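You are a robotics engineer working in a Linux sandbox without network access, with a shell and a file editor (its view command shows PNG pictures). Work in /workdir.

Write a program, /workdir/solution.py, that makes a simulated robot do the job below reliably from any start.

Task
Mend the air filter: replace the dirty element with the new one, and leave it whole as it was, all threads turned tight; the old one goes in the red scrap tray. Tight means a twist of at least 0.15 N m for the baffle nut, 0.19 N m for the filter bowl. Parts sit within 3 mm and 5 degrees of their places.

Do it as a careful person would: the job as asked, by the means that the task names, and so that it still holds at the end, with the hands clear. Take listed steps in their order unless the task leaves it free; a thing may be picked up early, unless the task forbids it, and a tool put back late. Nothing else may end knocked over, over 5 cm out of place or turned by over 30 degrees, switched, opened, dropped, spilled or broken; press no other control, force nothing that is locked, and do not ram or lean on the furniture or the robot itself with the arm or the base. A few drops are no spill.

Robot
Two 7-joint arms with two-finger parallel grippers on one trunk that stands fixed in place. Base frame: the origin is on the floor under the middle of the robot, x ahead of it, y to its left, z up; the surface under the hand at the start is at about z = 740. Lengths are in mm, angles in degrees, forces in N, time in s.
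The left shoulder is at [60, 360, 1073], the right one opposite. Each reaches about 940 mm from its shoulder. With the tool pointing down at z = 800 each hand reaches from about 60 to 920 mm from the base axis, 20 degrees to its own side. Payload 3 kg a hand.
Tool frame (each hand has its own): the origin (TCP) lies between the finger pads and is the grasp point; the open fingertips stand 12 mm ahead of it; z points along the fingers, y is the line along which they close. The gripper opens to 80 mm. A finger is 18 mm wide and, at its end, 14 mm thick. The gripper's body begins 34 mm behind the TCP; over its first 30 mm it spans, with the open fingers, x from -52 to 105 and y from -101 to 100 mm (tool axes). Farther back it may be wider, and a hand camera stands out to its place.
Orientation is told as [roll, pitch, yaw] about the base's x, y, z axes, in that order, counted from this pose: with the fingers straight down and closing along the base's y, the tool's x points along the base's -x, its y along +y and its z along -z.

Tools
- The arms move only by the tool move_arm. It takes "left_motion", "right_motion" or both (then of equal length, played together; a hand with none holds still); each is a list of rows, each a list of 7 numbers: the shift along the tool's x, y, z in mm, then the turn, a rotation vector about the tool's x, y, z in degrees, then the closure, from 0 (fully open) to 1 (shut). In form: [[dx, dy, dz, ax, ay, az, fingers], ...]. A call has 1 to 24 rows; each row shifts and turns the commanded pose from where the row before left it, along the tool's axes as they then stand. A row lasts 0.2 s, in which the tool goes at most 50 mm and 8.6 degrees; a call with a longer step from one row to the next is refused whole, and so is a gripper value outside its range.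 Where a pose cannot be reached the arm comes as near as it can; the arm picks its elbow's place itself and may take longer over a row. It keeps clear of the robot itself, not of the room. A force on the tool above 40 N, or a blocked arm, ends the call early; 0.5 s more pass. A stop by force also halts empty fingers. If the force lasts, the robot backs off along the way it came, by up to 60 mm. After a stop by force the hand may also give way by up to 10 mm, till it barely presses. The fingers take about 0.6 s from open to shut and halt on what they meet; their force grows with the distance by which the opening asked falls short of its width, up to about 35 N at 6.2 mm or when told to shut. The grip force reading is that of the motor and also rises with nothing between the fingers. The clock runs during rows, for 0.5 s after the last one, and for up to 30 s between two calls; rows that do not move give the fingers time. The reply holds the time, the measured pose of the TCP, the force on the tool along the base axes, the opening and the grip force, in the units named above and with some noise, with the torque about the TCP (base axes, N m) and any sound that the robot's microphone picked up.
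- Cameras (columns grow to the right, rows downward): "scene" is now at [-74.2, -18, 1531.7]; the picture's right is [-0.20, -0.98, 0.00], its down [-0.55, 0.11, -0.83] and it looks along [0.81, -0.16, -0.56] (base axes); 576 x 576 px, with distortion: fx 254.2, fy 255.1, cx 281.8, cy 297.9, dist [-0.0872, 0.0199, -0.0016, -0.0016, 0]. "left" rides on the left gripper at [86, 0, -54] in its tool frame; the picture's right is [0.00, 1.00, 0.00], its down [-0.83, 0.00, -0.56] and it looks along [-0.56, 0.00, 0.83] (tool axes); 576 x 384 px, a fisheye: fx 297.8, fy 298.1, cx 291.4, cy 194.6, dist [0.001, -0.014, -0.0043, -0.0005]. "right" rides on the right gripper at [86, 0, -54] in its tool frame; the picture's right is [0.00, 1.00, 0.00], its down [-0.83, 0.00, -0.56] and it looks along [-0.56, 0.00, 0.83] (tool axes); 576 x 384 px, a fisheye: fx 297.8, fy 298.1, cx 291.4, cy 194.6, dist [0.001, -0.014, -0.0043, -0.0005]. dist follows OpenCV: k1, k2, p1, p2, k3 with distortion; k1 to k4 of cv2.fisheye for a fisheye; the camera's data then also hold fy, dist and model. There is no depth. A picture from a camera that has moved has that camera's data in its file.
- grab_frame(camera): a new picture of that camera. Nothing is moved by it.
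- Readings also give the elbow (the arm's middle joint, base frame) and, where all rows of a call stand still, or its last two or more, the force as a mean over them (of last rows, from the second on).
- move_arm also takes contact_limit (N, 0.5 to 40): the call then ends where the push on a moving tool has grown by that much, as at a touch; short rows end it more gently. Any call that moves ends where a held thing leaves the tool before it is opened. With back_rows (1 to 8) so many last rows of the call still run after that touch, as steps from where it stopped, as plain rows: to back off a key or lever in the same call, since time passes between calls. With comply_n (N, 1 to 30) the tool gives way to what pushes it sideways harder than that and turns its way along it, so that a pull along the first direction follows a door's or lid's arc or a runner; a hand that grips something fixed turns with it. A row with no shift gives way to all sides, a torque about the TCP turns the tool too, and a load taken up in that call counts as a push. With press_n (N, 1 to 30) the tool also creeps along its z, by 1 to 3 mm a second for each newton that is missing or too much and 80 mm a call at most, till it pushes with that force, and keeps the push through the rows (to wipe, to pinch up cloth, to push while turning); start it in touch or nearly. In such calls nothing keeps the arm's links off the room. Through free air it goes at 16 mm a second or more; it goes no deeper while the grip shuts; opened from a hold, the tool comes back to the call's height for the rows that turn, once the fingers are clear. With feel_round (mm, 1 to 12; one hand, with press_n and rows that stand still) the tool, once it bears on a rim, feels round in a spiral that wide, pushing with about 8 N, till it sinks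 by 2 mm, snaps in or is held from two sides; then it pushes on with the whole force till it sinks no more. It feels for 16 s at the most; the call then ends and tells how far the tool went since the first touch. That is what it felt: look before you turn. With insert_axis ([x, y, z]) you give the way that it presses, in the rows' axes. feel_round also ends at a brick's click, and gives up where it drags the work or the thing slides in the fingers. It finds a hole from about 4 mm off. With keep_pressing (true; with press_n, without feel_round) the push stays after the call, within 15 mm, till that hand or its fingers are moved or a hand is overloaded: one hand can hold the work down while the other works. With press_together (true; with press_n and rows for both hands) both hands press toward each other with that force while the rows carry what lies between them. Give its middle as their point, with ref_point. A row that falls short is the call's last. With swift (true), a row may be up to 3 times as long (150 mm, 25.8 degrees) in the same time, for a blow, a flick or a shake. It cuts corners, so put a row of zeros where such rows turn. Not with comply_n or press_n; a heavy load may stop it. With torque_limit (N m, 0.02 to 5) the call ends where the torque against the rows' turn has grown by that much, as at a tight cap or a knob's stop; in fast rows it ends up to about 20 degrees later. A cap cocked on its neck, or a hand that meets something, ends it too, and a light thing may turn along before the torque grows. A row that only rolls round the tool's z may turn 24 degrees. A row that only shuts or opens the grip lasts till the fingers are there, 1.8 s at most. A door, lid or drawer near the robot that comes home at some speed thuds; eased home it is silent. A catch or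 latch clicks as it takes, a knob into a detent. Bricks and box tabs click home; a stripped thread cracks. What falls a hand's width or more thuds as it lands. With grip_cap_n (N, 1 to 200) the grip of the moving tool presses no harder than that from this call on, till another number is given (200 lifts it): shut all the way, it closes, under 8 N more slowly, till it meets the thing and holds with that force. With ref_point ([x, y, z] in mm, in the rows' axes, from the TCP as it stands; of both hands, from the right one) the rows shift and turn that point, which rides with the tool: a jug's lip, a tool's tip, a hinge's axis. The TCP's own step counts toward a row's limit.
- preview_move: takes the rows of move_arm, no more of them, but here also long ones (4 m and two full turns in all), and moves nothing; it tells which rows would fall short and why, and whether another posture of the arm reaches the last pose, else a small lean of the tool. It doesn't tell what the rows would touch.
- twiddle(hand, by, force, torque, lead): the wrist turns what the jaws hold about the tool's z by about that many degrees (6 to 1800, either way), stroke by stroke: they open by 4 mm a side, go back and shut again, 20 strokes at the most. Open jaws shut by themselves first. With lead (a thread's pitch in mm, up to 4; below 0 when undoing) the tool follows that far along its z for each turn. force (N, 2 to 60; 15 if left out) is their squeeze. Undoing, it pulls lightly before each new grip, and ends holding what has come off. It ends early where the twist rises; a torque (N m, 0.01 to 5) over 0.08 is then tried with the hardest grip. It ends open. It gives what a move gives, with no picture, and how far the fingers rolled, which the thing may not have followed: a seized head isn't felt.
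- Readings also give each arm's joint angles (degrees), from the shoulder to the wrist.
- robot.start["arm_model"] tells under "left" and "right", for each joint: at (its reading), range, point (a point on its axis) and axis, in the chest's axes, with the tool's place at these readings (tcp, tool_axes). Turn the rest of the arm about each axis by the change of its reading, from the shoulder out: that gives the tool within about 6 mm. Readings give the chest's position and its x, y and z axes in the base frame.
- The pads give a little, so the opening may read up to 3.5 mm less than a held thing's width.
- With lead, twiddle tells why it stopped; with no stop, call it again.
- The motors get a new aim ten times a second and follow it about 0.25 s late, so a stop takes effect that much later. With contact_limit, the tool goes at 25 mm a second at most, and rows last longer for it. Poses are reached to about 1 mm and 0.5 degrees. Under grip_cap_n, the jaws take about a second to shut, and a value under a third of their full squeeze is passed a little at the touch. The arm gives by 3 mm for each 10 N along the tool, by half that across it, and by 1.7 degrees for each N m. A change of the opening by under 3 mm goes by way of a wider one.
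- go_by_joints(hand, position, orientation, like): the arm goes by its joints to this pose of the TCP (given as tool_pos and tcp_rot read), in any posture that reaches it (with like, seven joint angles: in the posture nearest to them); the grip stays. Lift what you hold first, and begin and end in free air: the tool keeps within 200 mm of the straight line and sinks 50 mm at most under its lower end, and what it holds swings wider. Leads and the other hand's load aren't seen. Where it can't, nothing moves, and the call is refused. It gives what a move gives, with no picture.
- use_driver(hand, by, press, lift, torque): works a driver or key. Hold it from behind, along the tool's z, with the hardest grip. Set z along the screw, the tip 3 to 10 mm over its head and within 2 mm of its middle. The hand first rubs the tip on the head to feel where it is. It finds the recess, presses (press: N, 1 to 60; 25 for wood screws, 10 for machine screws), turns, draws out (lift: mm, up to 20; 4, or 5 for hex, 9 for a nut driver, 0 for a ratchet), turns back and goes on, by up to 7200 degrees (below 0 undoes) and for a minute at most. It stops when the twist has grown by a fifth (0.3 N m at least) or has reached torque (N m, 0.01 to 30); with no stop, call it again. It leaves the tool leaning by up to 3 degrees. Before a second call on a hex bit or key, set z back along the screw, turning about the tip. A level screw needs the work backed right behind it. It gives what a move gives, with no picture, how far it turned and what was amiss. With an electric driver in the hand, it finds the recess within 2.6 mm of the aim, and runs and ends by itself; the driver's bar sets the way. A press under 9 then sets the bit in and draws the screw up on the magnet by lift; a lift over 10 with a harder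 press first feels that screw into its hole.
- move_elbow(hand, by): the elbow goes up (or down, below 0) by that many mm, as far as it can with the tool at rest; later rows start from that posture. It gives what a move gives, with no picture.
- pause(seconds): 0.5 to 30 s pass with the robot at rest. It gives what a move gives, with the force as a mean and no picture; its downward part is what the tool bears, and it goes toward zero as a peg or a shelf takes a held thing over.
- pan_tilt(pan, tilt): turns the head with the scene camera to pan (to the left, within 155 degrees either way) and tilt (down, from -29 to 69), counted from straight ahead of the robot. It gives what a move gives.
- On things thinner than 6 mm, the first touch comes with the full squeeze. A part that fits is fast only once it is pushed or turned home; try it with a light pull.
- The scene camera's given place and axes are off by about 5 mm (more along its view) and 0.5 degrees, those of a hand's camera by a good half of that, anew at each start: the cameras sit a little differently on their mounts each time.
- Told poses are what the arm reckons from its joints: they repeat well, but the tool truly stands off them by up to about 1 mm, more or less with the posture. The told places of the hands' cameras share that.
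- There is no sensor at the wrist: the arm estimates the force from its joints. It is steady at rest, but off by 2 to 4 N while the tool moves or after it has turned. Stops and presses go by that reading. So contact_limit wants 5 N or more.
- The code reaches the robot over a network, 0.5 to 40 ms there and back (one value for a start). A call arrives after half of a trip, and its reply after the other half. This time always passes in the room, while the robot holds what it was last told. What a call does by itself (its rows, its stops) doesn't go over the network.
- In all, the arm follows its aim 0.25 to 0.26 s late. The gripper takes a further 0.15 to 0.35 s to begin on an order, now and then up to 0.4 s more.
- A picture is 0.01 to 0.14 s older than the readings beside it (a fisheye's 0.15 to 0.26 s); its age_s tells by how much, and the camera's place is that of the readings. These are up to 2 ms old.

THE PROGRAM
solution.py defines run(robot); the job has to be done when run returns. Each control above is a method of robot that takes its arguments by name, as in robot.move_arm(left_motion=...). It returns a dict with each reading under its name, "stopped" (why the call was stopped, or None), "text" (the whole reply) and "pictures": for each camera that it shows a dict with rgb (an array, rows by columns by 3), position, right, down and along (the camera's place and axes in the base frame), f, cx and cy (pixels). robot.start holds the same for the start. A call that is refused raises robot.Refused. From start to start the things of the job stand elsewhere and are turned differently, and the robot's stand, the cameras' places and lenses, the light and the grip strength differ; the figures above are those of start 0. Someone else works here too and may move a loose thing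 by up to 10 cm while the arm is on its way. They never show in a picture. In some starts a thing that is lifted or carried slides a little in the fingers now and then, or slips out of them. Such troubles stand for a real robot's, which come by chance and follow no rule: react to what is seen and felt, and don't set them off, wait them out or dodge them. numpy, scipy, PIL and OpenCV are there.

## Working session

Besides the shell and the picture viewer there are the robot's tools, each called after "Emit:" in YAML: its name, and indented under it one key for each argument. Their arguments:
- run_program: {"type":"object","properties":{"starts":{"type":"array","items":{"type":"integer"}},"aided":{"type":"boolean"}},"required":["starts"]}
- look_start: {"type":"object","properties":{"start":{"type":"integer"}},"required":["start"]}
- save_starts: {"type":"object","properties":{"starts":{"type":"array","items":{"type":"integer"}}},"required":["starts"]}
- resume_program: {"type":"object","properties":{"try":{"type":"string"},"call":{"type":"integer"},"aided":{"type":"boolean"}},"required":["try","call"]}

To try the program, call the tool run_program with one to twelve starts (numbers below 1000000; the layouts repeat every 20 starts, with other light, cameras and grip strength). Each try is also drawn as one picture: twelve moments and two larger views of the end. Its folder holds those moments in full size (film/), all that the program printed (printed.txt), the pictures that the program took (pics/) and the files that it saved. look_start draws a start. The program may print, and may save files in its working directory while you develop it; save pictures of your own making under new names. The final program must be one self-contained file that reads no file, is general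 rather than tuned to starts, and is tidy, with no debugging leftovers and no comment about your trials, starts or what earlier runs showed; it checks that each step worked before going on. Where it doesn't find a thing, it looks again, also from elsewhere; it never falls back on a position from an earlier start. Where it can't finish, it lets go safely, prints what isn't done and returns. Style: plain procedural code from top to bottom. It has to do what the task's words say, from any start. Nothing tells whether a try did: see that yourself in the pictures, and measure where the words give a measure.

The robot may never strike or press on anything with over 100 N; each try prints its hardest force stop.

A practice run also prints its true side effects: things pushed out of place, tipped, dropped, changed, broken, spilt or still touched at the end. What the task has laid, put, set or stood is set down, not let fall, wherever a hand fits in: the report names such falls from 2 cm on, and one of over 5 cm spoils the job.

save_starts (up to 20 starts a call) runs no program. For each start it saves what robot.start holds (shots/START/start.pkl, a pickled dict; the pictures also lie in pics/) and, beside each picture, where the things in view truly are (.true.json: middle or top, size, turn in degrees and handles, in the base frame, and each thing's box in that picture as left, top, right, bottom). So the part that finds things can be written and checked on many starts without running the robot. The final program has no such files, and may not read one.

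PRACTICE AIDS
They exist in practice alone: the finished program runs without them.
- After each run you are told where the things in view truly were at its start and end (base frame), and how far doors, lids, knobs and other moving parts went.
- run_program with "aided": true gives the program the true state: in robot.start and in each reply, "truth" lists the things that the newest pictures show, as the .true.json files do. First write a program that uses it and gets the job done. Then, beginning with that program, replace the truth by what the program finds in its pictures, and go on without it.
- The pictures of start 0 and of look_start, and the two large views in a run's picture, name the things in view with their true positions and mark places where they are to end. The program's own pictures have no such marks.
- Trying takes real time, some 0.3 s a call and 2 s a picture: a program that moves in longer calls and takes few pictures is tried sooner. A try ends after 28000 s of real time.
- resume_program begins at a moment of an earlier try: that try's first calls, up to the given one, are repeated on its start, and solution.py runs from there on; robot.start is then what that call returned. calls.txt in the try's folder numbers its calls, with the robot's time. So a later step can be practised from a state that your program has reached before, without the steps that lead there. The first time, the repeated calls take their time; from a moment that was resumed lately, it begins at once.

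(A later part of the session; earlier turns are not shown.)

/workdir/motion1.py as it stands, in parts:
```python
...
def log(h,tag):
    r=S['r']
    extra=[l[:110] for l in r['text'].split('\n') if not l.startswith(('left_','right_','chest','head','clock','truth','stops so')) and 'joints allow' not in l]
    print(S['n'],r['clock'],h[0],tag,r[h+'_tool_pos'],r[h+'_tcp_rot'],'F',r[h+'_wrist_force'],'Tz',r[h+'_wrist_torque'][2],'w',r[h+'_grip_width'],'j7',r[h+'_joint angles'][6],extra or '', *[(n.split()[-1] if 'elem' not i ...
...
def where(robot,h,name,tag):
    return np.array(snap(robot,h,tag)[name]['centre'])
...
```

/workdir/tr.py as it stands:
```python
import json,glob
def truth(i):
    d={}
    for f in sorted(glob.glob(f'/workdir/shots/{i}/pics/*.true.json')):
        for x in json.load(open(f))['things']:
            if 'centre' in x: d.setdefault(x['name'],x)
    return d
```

View /workdir/pics/a.png

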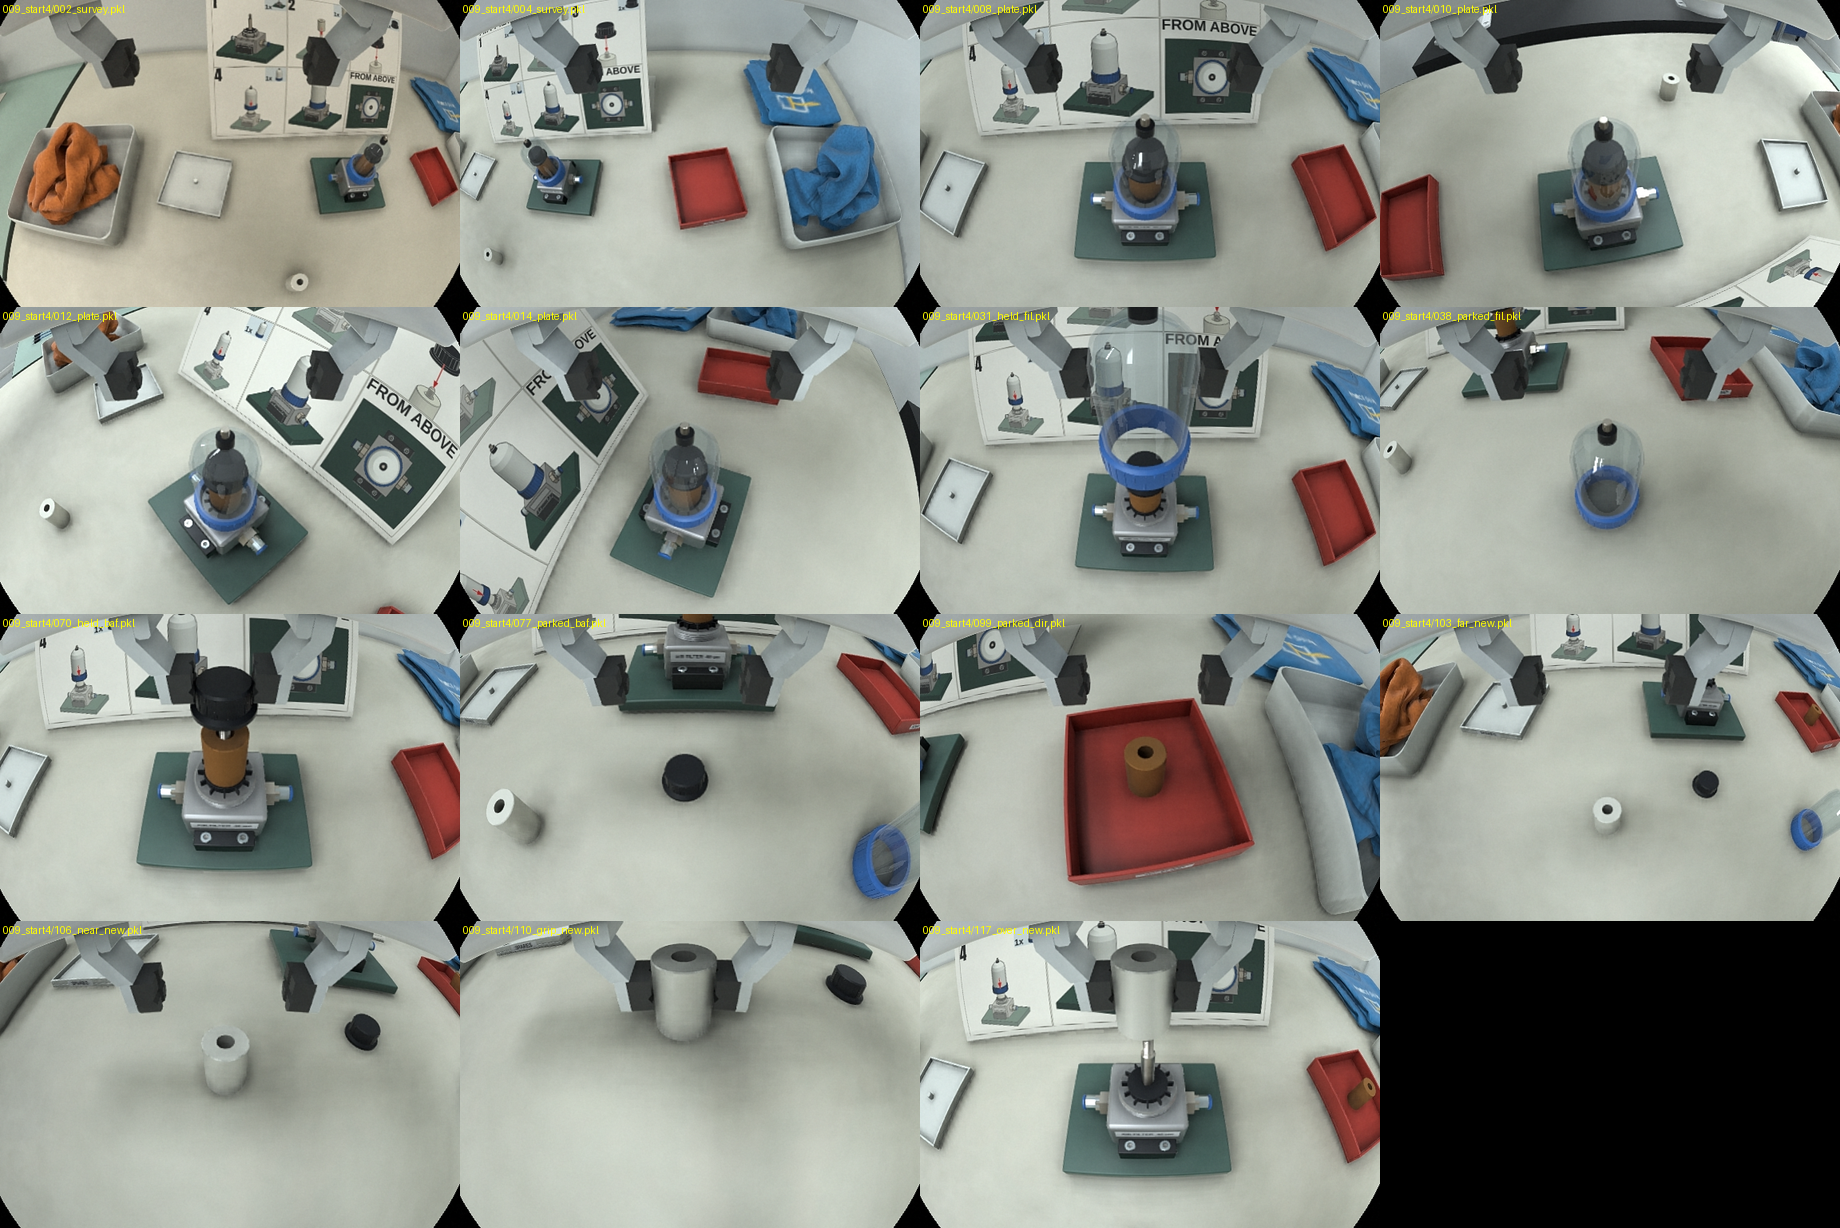

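```bash
cd /workdir; mkdir -p parts; cat > vis0.py <<'E'
import numpy as np, cv2, pickle, glob
from scipy.spatial.transform import Rotation
from scipy.optimize import least_squares
from scipy import ndimage
BENCH=740.
def project(pic, points):
    q=(np.asarray(points,float)-pic['position'])@np.array([pic['right'],pic['down'],pic['along']]).T
    k=pic['dist']
    if pic['model']=='fisheye':
        r=np.hypot(q[...,0],q[...,1])+1e-9
        t=np.minimum(np.arctan2(r,q[...,2]),1.4)
        s=t*(1+k[0]*t**2+k[1]*t**4+k[2]*t**6+k[3]*t**8)/r
        x,y=q[...,0]*s,q[...,1]*s
    else:
        z=np.maximum(q[...,2],1.)
        a,b=q[...,0]/z,q[...,1]/z
        r2=np.minimum(a*a+b*b,4)
        s=1+k[0]*r2+k[1]*r2**2+k[4]*r2**3
        x=a*s+2*k[2]*a*b+k[3]*(r2+2*a*a); y=b*s+k[2]*(r2+2*b*b)+2*k[3]*a*b
    return np.stack([pic['f']*x+pic['cx'],pic['fy']*y+pic['cy']],-1)
def sample(img,uv,fill=np.nan):
    uv=uv.astype(np.float32)
    return cv2.remap(img,uv[...,0],uv[...,1],cv2.INTER_LINEAR,borderValue=(fill,)*3)
def grid(x0,x1,y0,y1,z,step):
    x,y=np.mgrid[x0:x1:step,y0:y1:step]
    return np.stack([x,y,np.full(x.shape,z)],-1).astype(float)
def load(f): return pickle.load(open(f,'rb'))
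E
cat > t1.py <<'E'
from vis0 import *
from tr import truth
tiles=[]
for i in [0,2,9,11]:
    s=load(f'shots/{i}/start.pkl'); c=truth(i)['filter head']['centre']
    row=[]
    for cam in ['scene','left','right']:
        p=s['pictures'][cam]
        G=grid(c[0]-500,c[0]+300,c[1]-600,c[1]+600,740,2)
        im=sample(p['rgb'],project(p,G),0)
        for k in range(0,400,50): im[k,::4]=255
        for k in range(0,600,50): im[::4,k]=255
        row.append(im[::-1,::-1])
    tiles.append(np.hstack(row))
cv2.imwrite('pics/a.png',np.vstack(tiles[1:])[...,::-1])
# colours relative to the bench
for i in range(0,20,2):
    s=load(f'shots/{i}/start.pkl'); T=truth(i); c=np.array(T['filter head']['centre'])
    for cam in ['scene','left','right'][i//2%3:][:2]:
        p=s['pictures'][cam]; im=p['rgb'].astype(np.float32)
        b=np.nanmedian(sample(im,project(p,grid(c[0]-200,c[0]+80,c[1]-200,c[1]+200,740,8))).reshape(-1,3),0)
        pl=np.nanmedian(sample(im,project(p,[[[c[0]+a,c[1]+d,750] for a in (-45,-30,0,45) for d in (-60,60)]])).reshape(-1,3),0)
        t=T['red scrap tray']['centre']
        rd=sample(im,project(p,[[[t[0],t[1],750]]]))[0,0]
        print(i,cam,b.round(),(pl/b).round(2),(rd/b).round(2))
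E
python3 t1.py
```

```text
0 scene [136. 136. 122.] [0.34 0.44 0.44] [0.9  0.31 0.29]
0 left [131. 129. 118.] [0.33 0.46 0.46] [0.95 0.32 0.29]
2 left [164. 129. 105.] [0.39 0.45 0.49] [0.92 0.31 0.28]
2 right [128. 122. 109.] [0.52 0.62 0.64] [0.98 0.39 0.38]
4 right [165. 170. 161.] [0.46 0.57 0.59] [0.95 0.41 0.41]
6 scene [163. 162. 152.] [0.33 0.43 0.43] [0.92 0.34 0.32]
6 left [176. 175. 164.] [0.34 0.45 0.45] [0.9  0.32 0.29]
8 left [165. 171. 164.] [0.33 0.46 0.46] [0.81 0.29 0.27]
8 right [159. 151. 138.] [0.38 0.48 0.48] [0.84 0.3  0.28]
10 right [164. 166. 159.] [0.44 0.55 0.56] [0.94 0.4  0.39]
12 scene [181. 164. 139.] [0.35 0.45 0.45] [0.87 0.31 0.29]
12 left [149. 146. 134.] [0.33 0.45 0.45] [0.87 0.3  0.27]
14 left [166. 165. 152.] [0.33 0.46 0.45] [0.92 0.34 0.31]
14 right [164. 157. 141.] [0.39 0.5  0.5 ] [0.89 0.34 0.33]
16 right [184. 176. 162.] [0.38 0.5  0.5 ] [0.89 0.34 0.32]
18 scene [184. 168. 147.] [0.71 0.75 0.75] [0.79 0.28 0.26]
18 left [154. 167. 162.] [0.35 0.48 0.48] [nan nan nan]
```

View /workdir/pics/a.png

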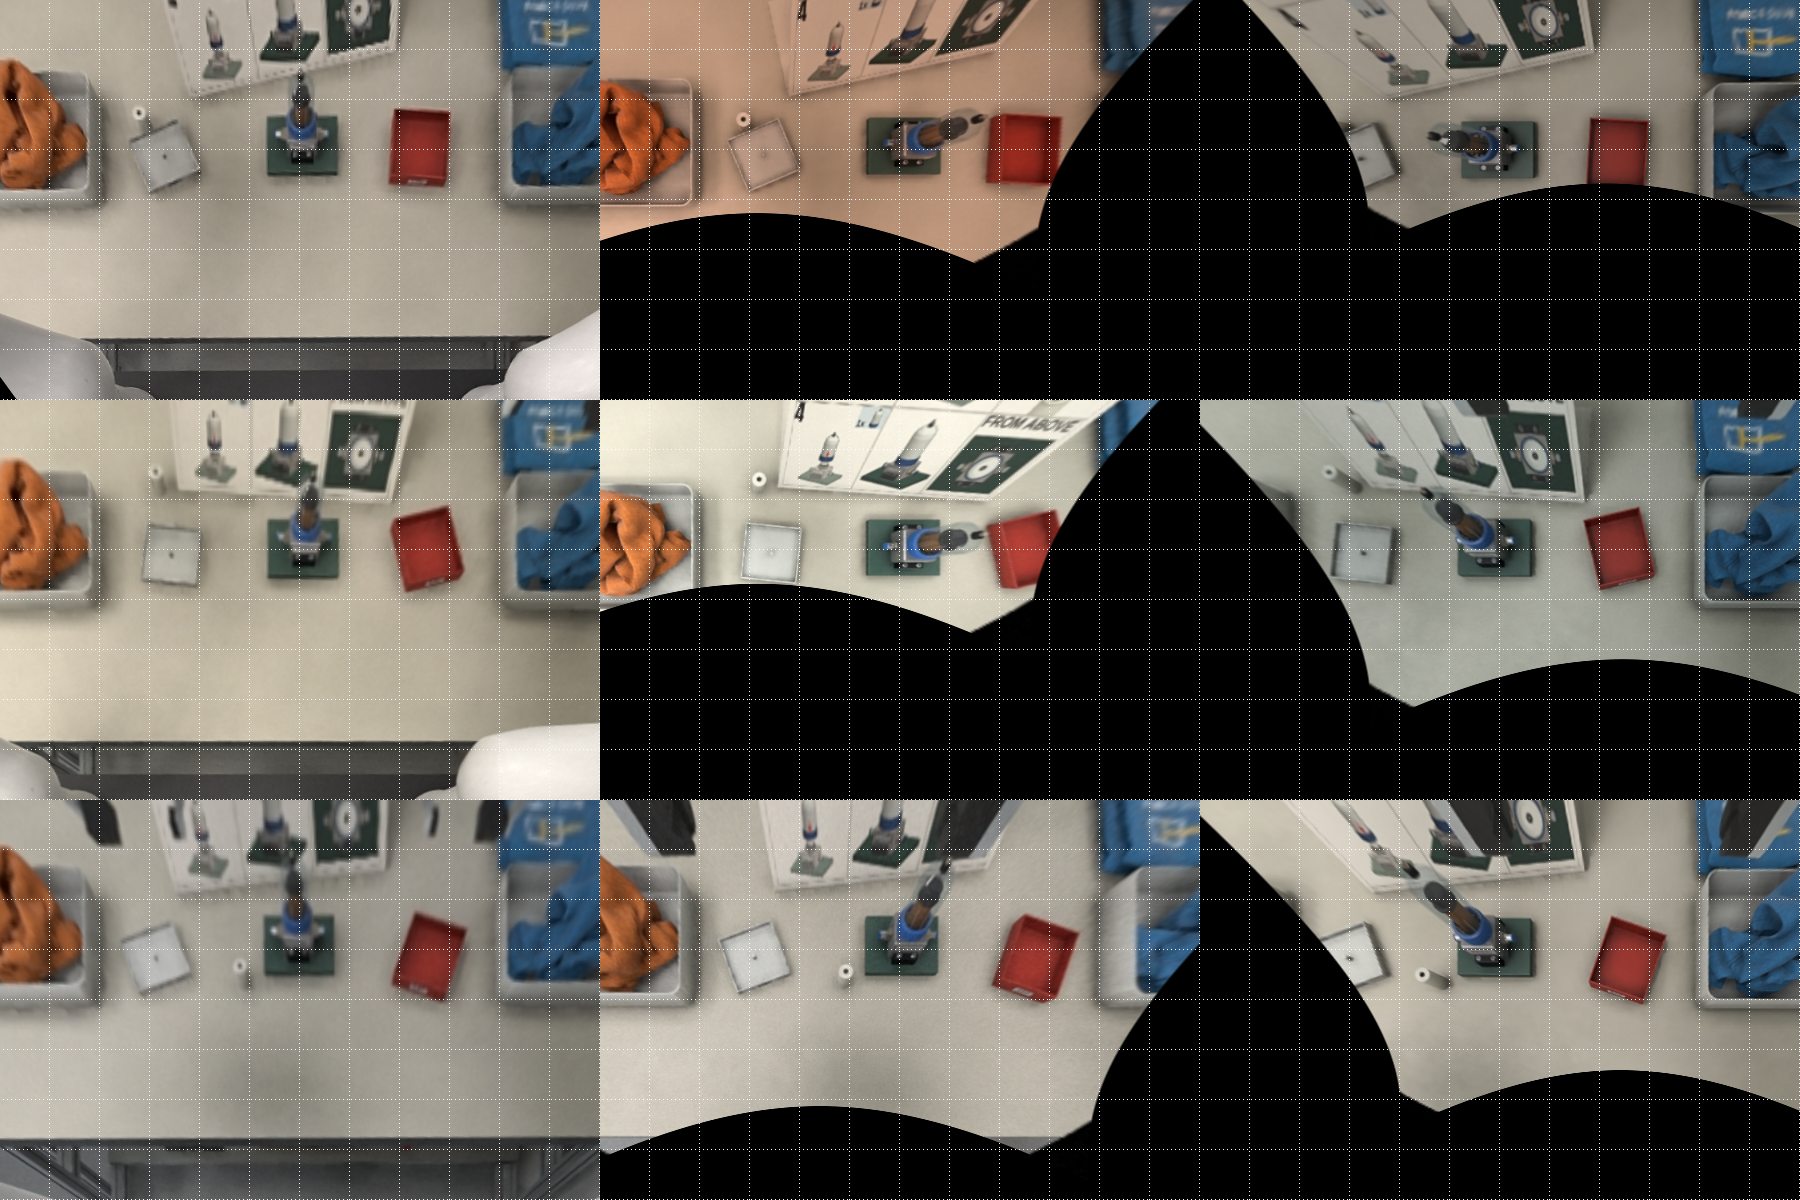

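```bash
cd /workdir; cat > vis1.py <<'E'
from vis0 import *
PLATE_HALF=np.array([55.,70.]); PLATE_TOP=750.
def spin(yaw):
    c,s=np.cos(np.radians(yaw)),np.sin(np.radians(yaw)); return np.array([[c,-s],[s,c]])
def prepare(pic):
    pic=dict(pic)
    rgb=cv2.GaussianBlur(pic['rgb'].astype(np.float32),(0,0),0.6)+4
    v=sample(rgb,project(pic,grid(300,800,-450,450,BENCH,10))).reshape(-1,3)
    v=v[np.isfinite(v[:,0])]
    l=v.sum(1); lo,hi=np.percentile(l,[45,85])
    pic['tone']=np.log(rgb/np.median(v[(l>=lo)&(l<=hi)],0))
    return pic
def is_green(t):
    r,g,b=np.moveaxis(t,-1,0)
    return (g<-0.3)&(g-r>0.1)&(np.abs(b-g)<0.15)
def spot_plate(pics):
    G=grid(300,950,-450,450,PLATE_TOP-2,4)
    views=[sample(p['tone'],project(p,G)) for p in pics]
    count=np.maximum(sum(np.isfinite(v[...,0])&(v[...,1]>-2.5) for v in views),1)
    green=(sum(is_green(v)*1. for v in views)/count).astype(np.float32)
    light=(sum((v.min(-1)>-0.3)*1. for v in views)/count).astype(np.float32)
    best=(0,None)
    for yaw in range(-90,90,10):
        out=(np.abs(grid(-120,121,-120,121,0,4)[...,:2]@spin(yaw))-PLATE_HALF).max(-1)
        a=((out<0)&(out>-20))*1.; b=((out>2)&(out<22))*1.
        sc=cv2.filter2D(green,-1,a/a.sum())*cv2.filter2D(light,-1,b/b.sum())
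        if sc.max()>best[0]: best=(sc.max(),np.array([*G.reshape(-1,3)[sc.argmax(),:2],yaw]))
    return best
def rays(pic,uv):
    xy=(np.asarray(uv,float)-[pic['cx'],pic['cy']])/[pic['f'],pic['fy']]
    d=np.linalg.norm(xy,axis=-1,keepdims=True)+1e-9; t=d; k=pic['dist']
    for _ in range(8): t=d/(1+k[0]*t**2+k[1]*t**4+k[2]*t**6+k[3]*t**8)
    return np.concatenate([xy/d*np.sin(t),np.cos(t)],-1)@np.array([pic['right'],pic['down'],pic['along']])
def on_level(pic,uv,z):
    d=rays(pic,uv)
    return pic['position']+d*((z-pic['position'][2])/d[...,2])[...,None]
def remount(pic,fix):
    A=np.array([pic['right'],pic['down'],pic['along']])
    B=Rotation.from_rotvec(fix[3:],degrees=True).as_matrix()@A
    return dict(pic,position=pic['position']+fix[:3]@A,right=B[0],down=B[1],along=B[2])
def plate_edges(pic,plate,reach,top=None):
    found=[]
    offs=np.arange(-reach-4,reach+4.01,0.25)
    for axis in (0,1):
        for sign in (-1,1):
            normal=spin(plate[2])[:,axis]*sign; along=spin(plate[2])[:,1-axis]
            outside=(pic['position'][:2]-plate[:2])@normal>PLATE_HALF[axis]
            z=BENCH+FOOT if outside else PLATE_TOP
            s=np.arange(-PLATE_HALF[1-axis]+8,PLATE_HALF[1-axis]-7,4)
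            xy=plate[:2]+s[:,None,None]*along+(PLATE_HALF[axis]+offs)[None,:,None]*normal
            uv=project(pic,np.concatenate([xy,np.full(xy.shape[:2]+(1,),z)],-1))
            for line,t in zip(uv,sample(pic['tone'],uv)):
                if np.isnan(t).any(): continue
                slope=ndimage.gaussian_filter1d(np.exp(t.mean(1)),3,order=1)
                i=16+slope[16:-16].argmax()
                if is_green(t[i-16:i-10].mean(0)) and t[i+12].min()>-0.45 and t[i+12].mean()-t[i-12].mean()>0.35:
                    found.append([*line[i],z,axis,sign])
    return np.array(found).reshape(-1,5)
FOOT=0
def edge_misses(pic,edges,plate,dz=(0,0)):
    z=edges[:,2]+np.where(edges[:,2]>745,dz[0],dz[1])
    local=(on_level(pic,edges[:,:2],z)[:,:2]-plate[:2])@spin(plate[2])
    ax=edges[:,3].astype(int)
    return local[np.arange(len(ax)),ax]*edges[:,4]-PLATE_HALF[ax]
def fit_plate(pics,plate,free):
    x=np.array([*plate,0,0,0,0,0,0.])
    prior=np.array([2.5,2.5,3,.3,.3,.3])*(1 if free else 1e-3)
    for reach in (14,4):
        E=[plate_edges(remount(p,x[3:]),x[:3],reach) for p in pics]
        f=lambda x: np.concatenate([edge_misses(remount(p,x[3:]),e,x[:3]) for p,e in zip(pics,E)]+[x[3:]/prior*0.7])
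        r=least_squares(f,x,loss='soft_l1',f_scale=0.5); x=r.x
    return x,[len(e) for e in E],np.median(np.abs(r.fun)),E
E
cat > t2.py <<'E'
from vis1 import *
from tr import truth
import time
np.set_printoptions(precision=2,suppress=True,linewidth=200)
for i in range(20):
    s=load(f'shots/{i}/start.pkl'); c=truth(i)['filter head']['centre']
    t=time.time(); P=[prepare(p) for p in s['pictures'].values()]
    sc,pl=spot_plate(P)
    print(i,round(sc,2),pl-[*c[:2],0],[(round(float(a),2),np.abs(b-[*c[:2],0]).max()) if b is not None else None for a,b in [spot_plate([p]) for p in P]])
for run in ['009_start4','009_start11']:
    D=[load(f) for f in sorted(glob.glob(f'runs/{run}/*plate.pkl'))]
    P=[prepare(d['pic']) for d in D]; c=D[0]['truth']['filter head']['centre']
    sv=[prepare(d['pic']) for d in map(load,glob.glob(f'runs/{run}/*survey.pkl')) if d['cam']==D[0]['cam']]
    for p in P: print(spot_plate([p]),*fit_plate([p],spot_plate([p])[1],False)[:3])
    for Q in (P,P[1:],P+sv):
        x,n,m,E=fit_plate(Q,[*c[:2],0],True); print(c,x,n,m)
    for p,e in zip(Q,E):
        r=edge_misses(remount(p,x[3:]),e,x[:3]); print([ (int(e[m][0,2]),round(float(np.median(r[m])),2)) for a in (0,1) for s in (-1,1) if (m:=(e[:,3]==a)&(e[:,4]==s)).any()])
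E
python3 t2.py
```

```text
0 0.51 [-1.  2.  0.] [(0.58, np.float64(9.0)), (0.51, np.float64(2.0)), (0.55, np.float64(2.0))]
1 0.5 [-1.  2.  0.] [(0.61, np.float64(15.0)), (0.68, np.float64(6.0)), (0.59, np.float64(5.0))]
2 0.57 [ 1. -4.  0.] [(0.61, np.float64(8.0)), (0.64, np.float64(4.0)), (0.59, np.float64(5.0))]
3 0.55 [ 1. -4.  0.] [(0.59, np.float64(197.0)), (0.59, np.float64(8.0)), (0.51, np.float64(8.0))]
4 0.53 [ 1. -2.  0.] [(0.58, np.float64(6.0)), (0.62, np.float64(3.0)), (0.56, np.float64(2.0))]
5 0.54 [-1.  2.  0.] [(0.52, np.float64(6.0)), (0.51, np.float64(3.0)), (0.63, np.float64(2.0))]
6 0.47 [1. 2. 0.] [(0.61, np.float64(209.0)), (0.45, np.float64(6.0)), (0.52, np.float64(197.0))]
7 0.5 [1. 6. 0.] [(0.55, np.float64(17.0)), (0.58, np.float64(2.0)), (0.57, np.float64(2.0))]
8 0.51 [-3. -4.  0.] [(0.55, np.float64(15.0)), (0.6, np.float64(245.0)), (0.57, np.float64(4.0))]
9 0.57 [ 1. -4.  0.] [(0.61, np.float64(8.0)), (0.56, np.float64(3.0)), (0.69, np.float64(1.0))]
10 0.55 [ 5. -2.  0.] [(0.59, np.float64(5.0)), (0.55, np.float64(6.0)), (0.55, np.float64(3.0))]
11 0.54 [-1. -2.  0.] [(0.56, np.float64(5.0)), (0.51, np.float64(5.0)), (0.58, np.float64(2.0))]
12 0.53 [-1. -4.  0.] [(0.56, np.float64(179.0)), (0.74, np.float64(195.0)), (0.56, np.float64(1.0))]
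13 0.52 [5. 0. 0.] [(0.59, np.float64(13.0)), (0.61, np.float64(4.0)), (0.53, np.float64(5.0))]
14 0.51 [3. 0. 0.] [(0.57, np.float64(4.0)), (0.44, np.float64(1.0)), (0.61, np.float64(4.0))]
15 0.59 [ 5. -4.  0.] [(0.65, np.float64(5.0)), (0.6, np.float64(5.0)), (0.62, np.float64(1.0))]
16 0.54 [-5.  0.  0.] [(0.59, np.float64(4.0)), (0.51, np.float64(5.0)), (0.58, np.float64(5.0))]
17 0.49 [3. 4. 0.] [(0.58, np.float64(7.0)), (0.57, np.float64(4.0)), (0.55, np.float64(5.0))]
18 0.45 [-5. -4.  0.] [(0.62, np.float64(19.0)), (0.6, np.float64(1.0)), (0.65, np.float64(5.0))]
19 0.49 [ 1. -4.  0.] [(0.56, np.float64(8.0)), (0.49, np.float64(7.0)), (0.54, np.float64(1.0))]
(np.float32(0.66992444), array([604., -38.,   0.])) [604.74 -36.34   0.25   0.    -0.     0.    -0.     0.     0.  ] [74] 0.3002619929282062
(np.float32(0.4814516), array([604., -42.,   0.])) [603.96 -39.29   1.77   0.    -0.     0.    -0.    -0.    -0.  ] [38] 0.03370269616664956
(np.float32(0.48856303), array([600., -38.,   0.])) [600.12 -38.37   0.13  -0.    -0.     0.    -0.    -0.    -0.  ] [47] 0.04488430664386556
(np.float32(0.56415516), array([604., -38.,   0.])) [604.23 -38.13  -0.47   0.    -0.     0.     0.    -0.    -0.  ] [87] 0.03041304914798104
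[603.0, -40.0, 795.0] [602.67 -38.39   0.65  -7.42  -7.16  -0.91   1.54  -1.23  -0.13] [73, 39, 46, 87] 0.5448177666523293
[603.0, -40.0, 795.0] [602.34 -38.85   0.22  -7.43  -2.92  -0.16   0.72  -1.18  -0.16] [39, 45, 87] 0.38397386667186595
[603.0, -40.0, 795.0] [602.7  -38.4    0.19  -0.34  -4.89  -0.46   1.     0.27   0.21] [74, 39, 47, 87, 64] 0.4675320028173928
[(740, -1.5), (750, 2.48), (750, 0.49), (750, 0.22)]
[(750, -3.06), (750, 0.7), (750, 0.8)]
[(740, 1.51), (750, -1.47), (750, -1.69)]
[(750, 0.01), (750, -0.27), (750, -0.1), (740, -0.13)]
[(740, -0.22), (750, -0.18), (750, 0.24)]
(np.float32(0.5572975), array([756.,  58.,   0.])) [756.01  60.99  -0.08  -0.    -0.     0.    -0.     0.    -0.  ] [53] 0.24405545465985057
(np.float32(0.44538122), array([752.,  62.,   0.])) [752.35  63.15   0.53   0.    -0.     0.    -0.    -0.    -0.  ] [41] 0.31585334208971716
(np.float32(0.48769456), array([756.,  62.,   0.])) [754.41  61.51  -1.74  -0.    -0.     0.    -0.    -0.    -0.  ] [79] 0.7889535513848216
(np.float32(0.4201021), array([752.,  58.,   0.])) [751.16  59.1   -1.63  -0.    -0.     0.     0.     0.     0.  ] [30] 0.0374127426021289
[753.0, 60.0, 795.0] [753.96  59.37   0.87   5.23  -0.68   5.72  -0.23   0.67   2.78] [53, 43, 79, 32] 0.5248532163186042
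[753.0, 60.0, 795.0] [752.93  59.69  -1.15  -0.86   0.76   5.86  -0.39   0.19   0.1 ] [41, 80, 31] 0.24063351287150364
[753.0, 60.0, 795.0] [753.6   59.35  -1.13  -2.15  -2.23   4.17   0.1   -0.16  -0.11] [53, 41, 79, 32, 78] 0.7138302288285701
[(740, -2.07), (750, 2.39), (750, -1.18)]
[(740, 1.93), (750, -1.09), (750, 0.85)]
[(750, 0.03), (750, -0.24), (740, 1.76)]
[(750, 0.43), (740, 0.3), (750, -1.2)]
[(740, -0.47), (750, -0.95), (750, 0.03), (740, -0.41)]
```

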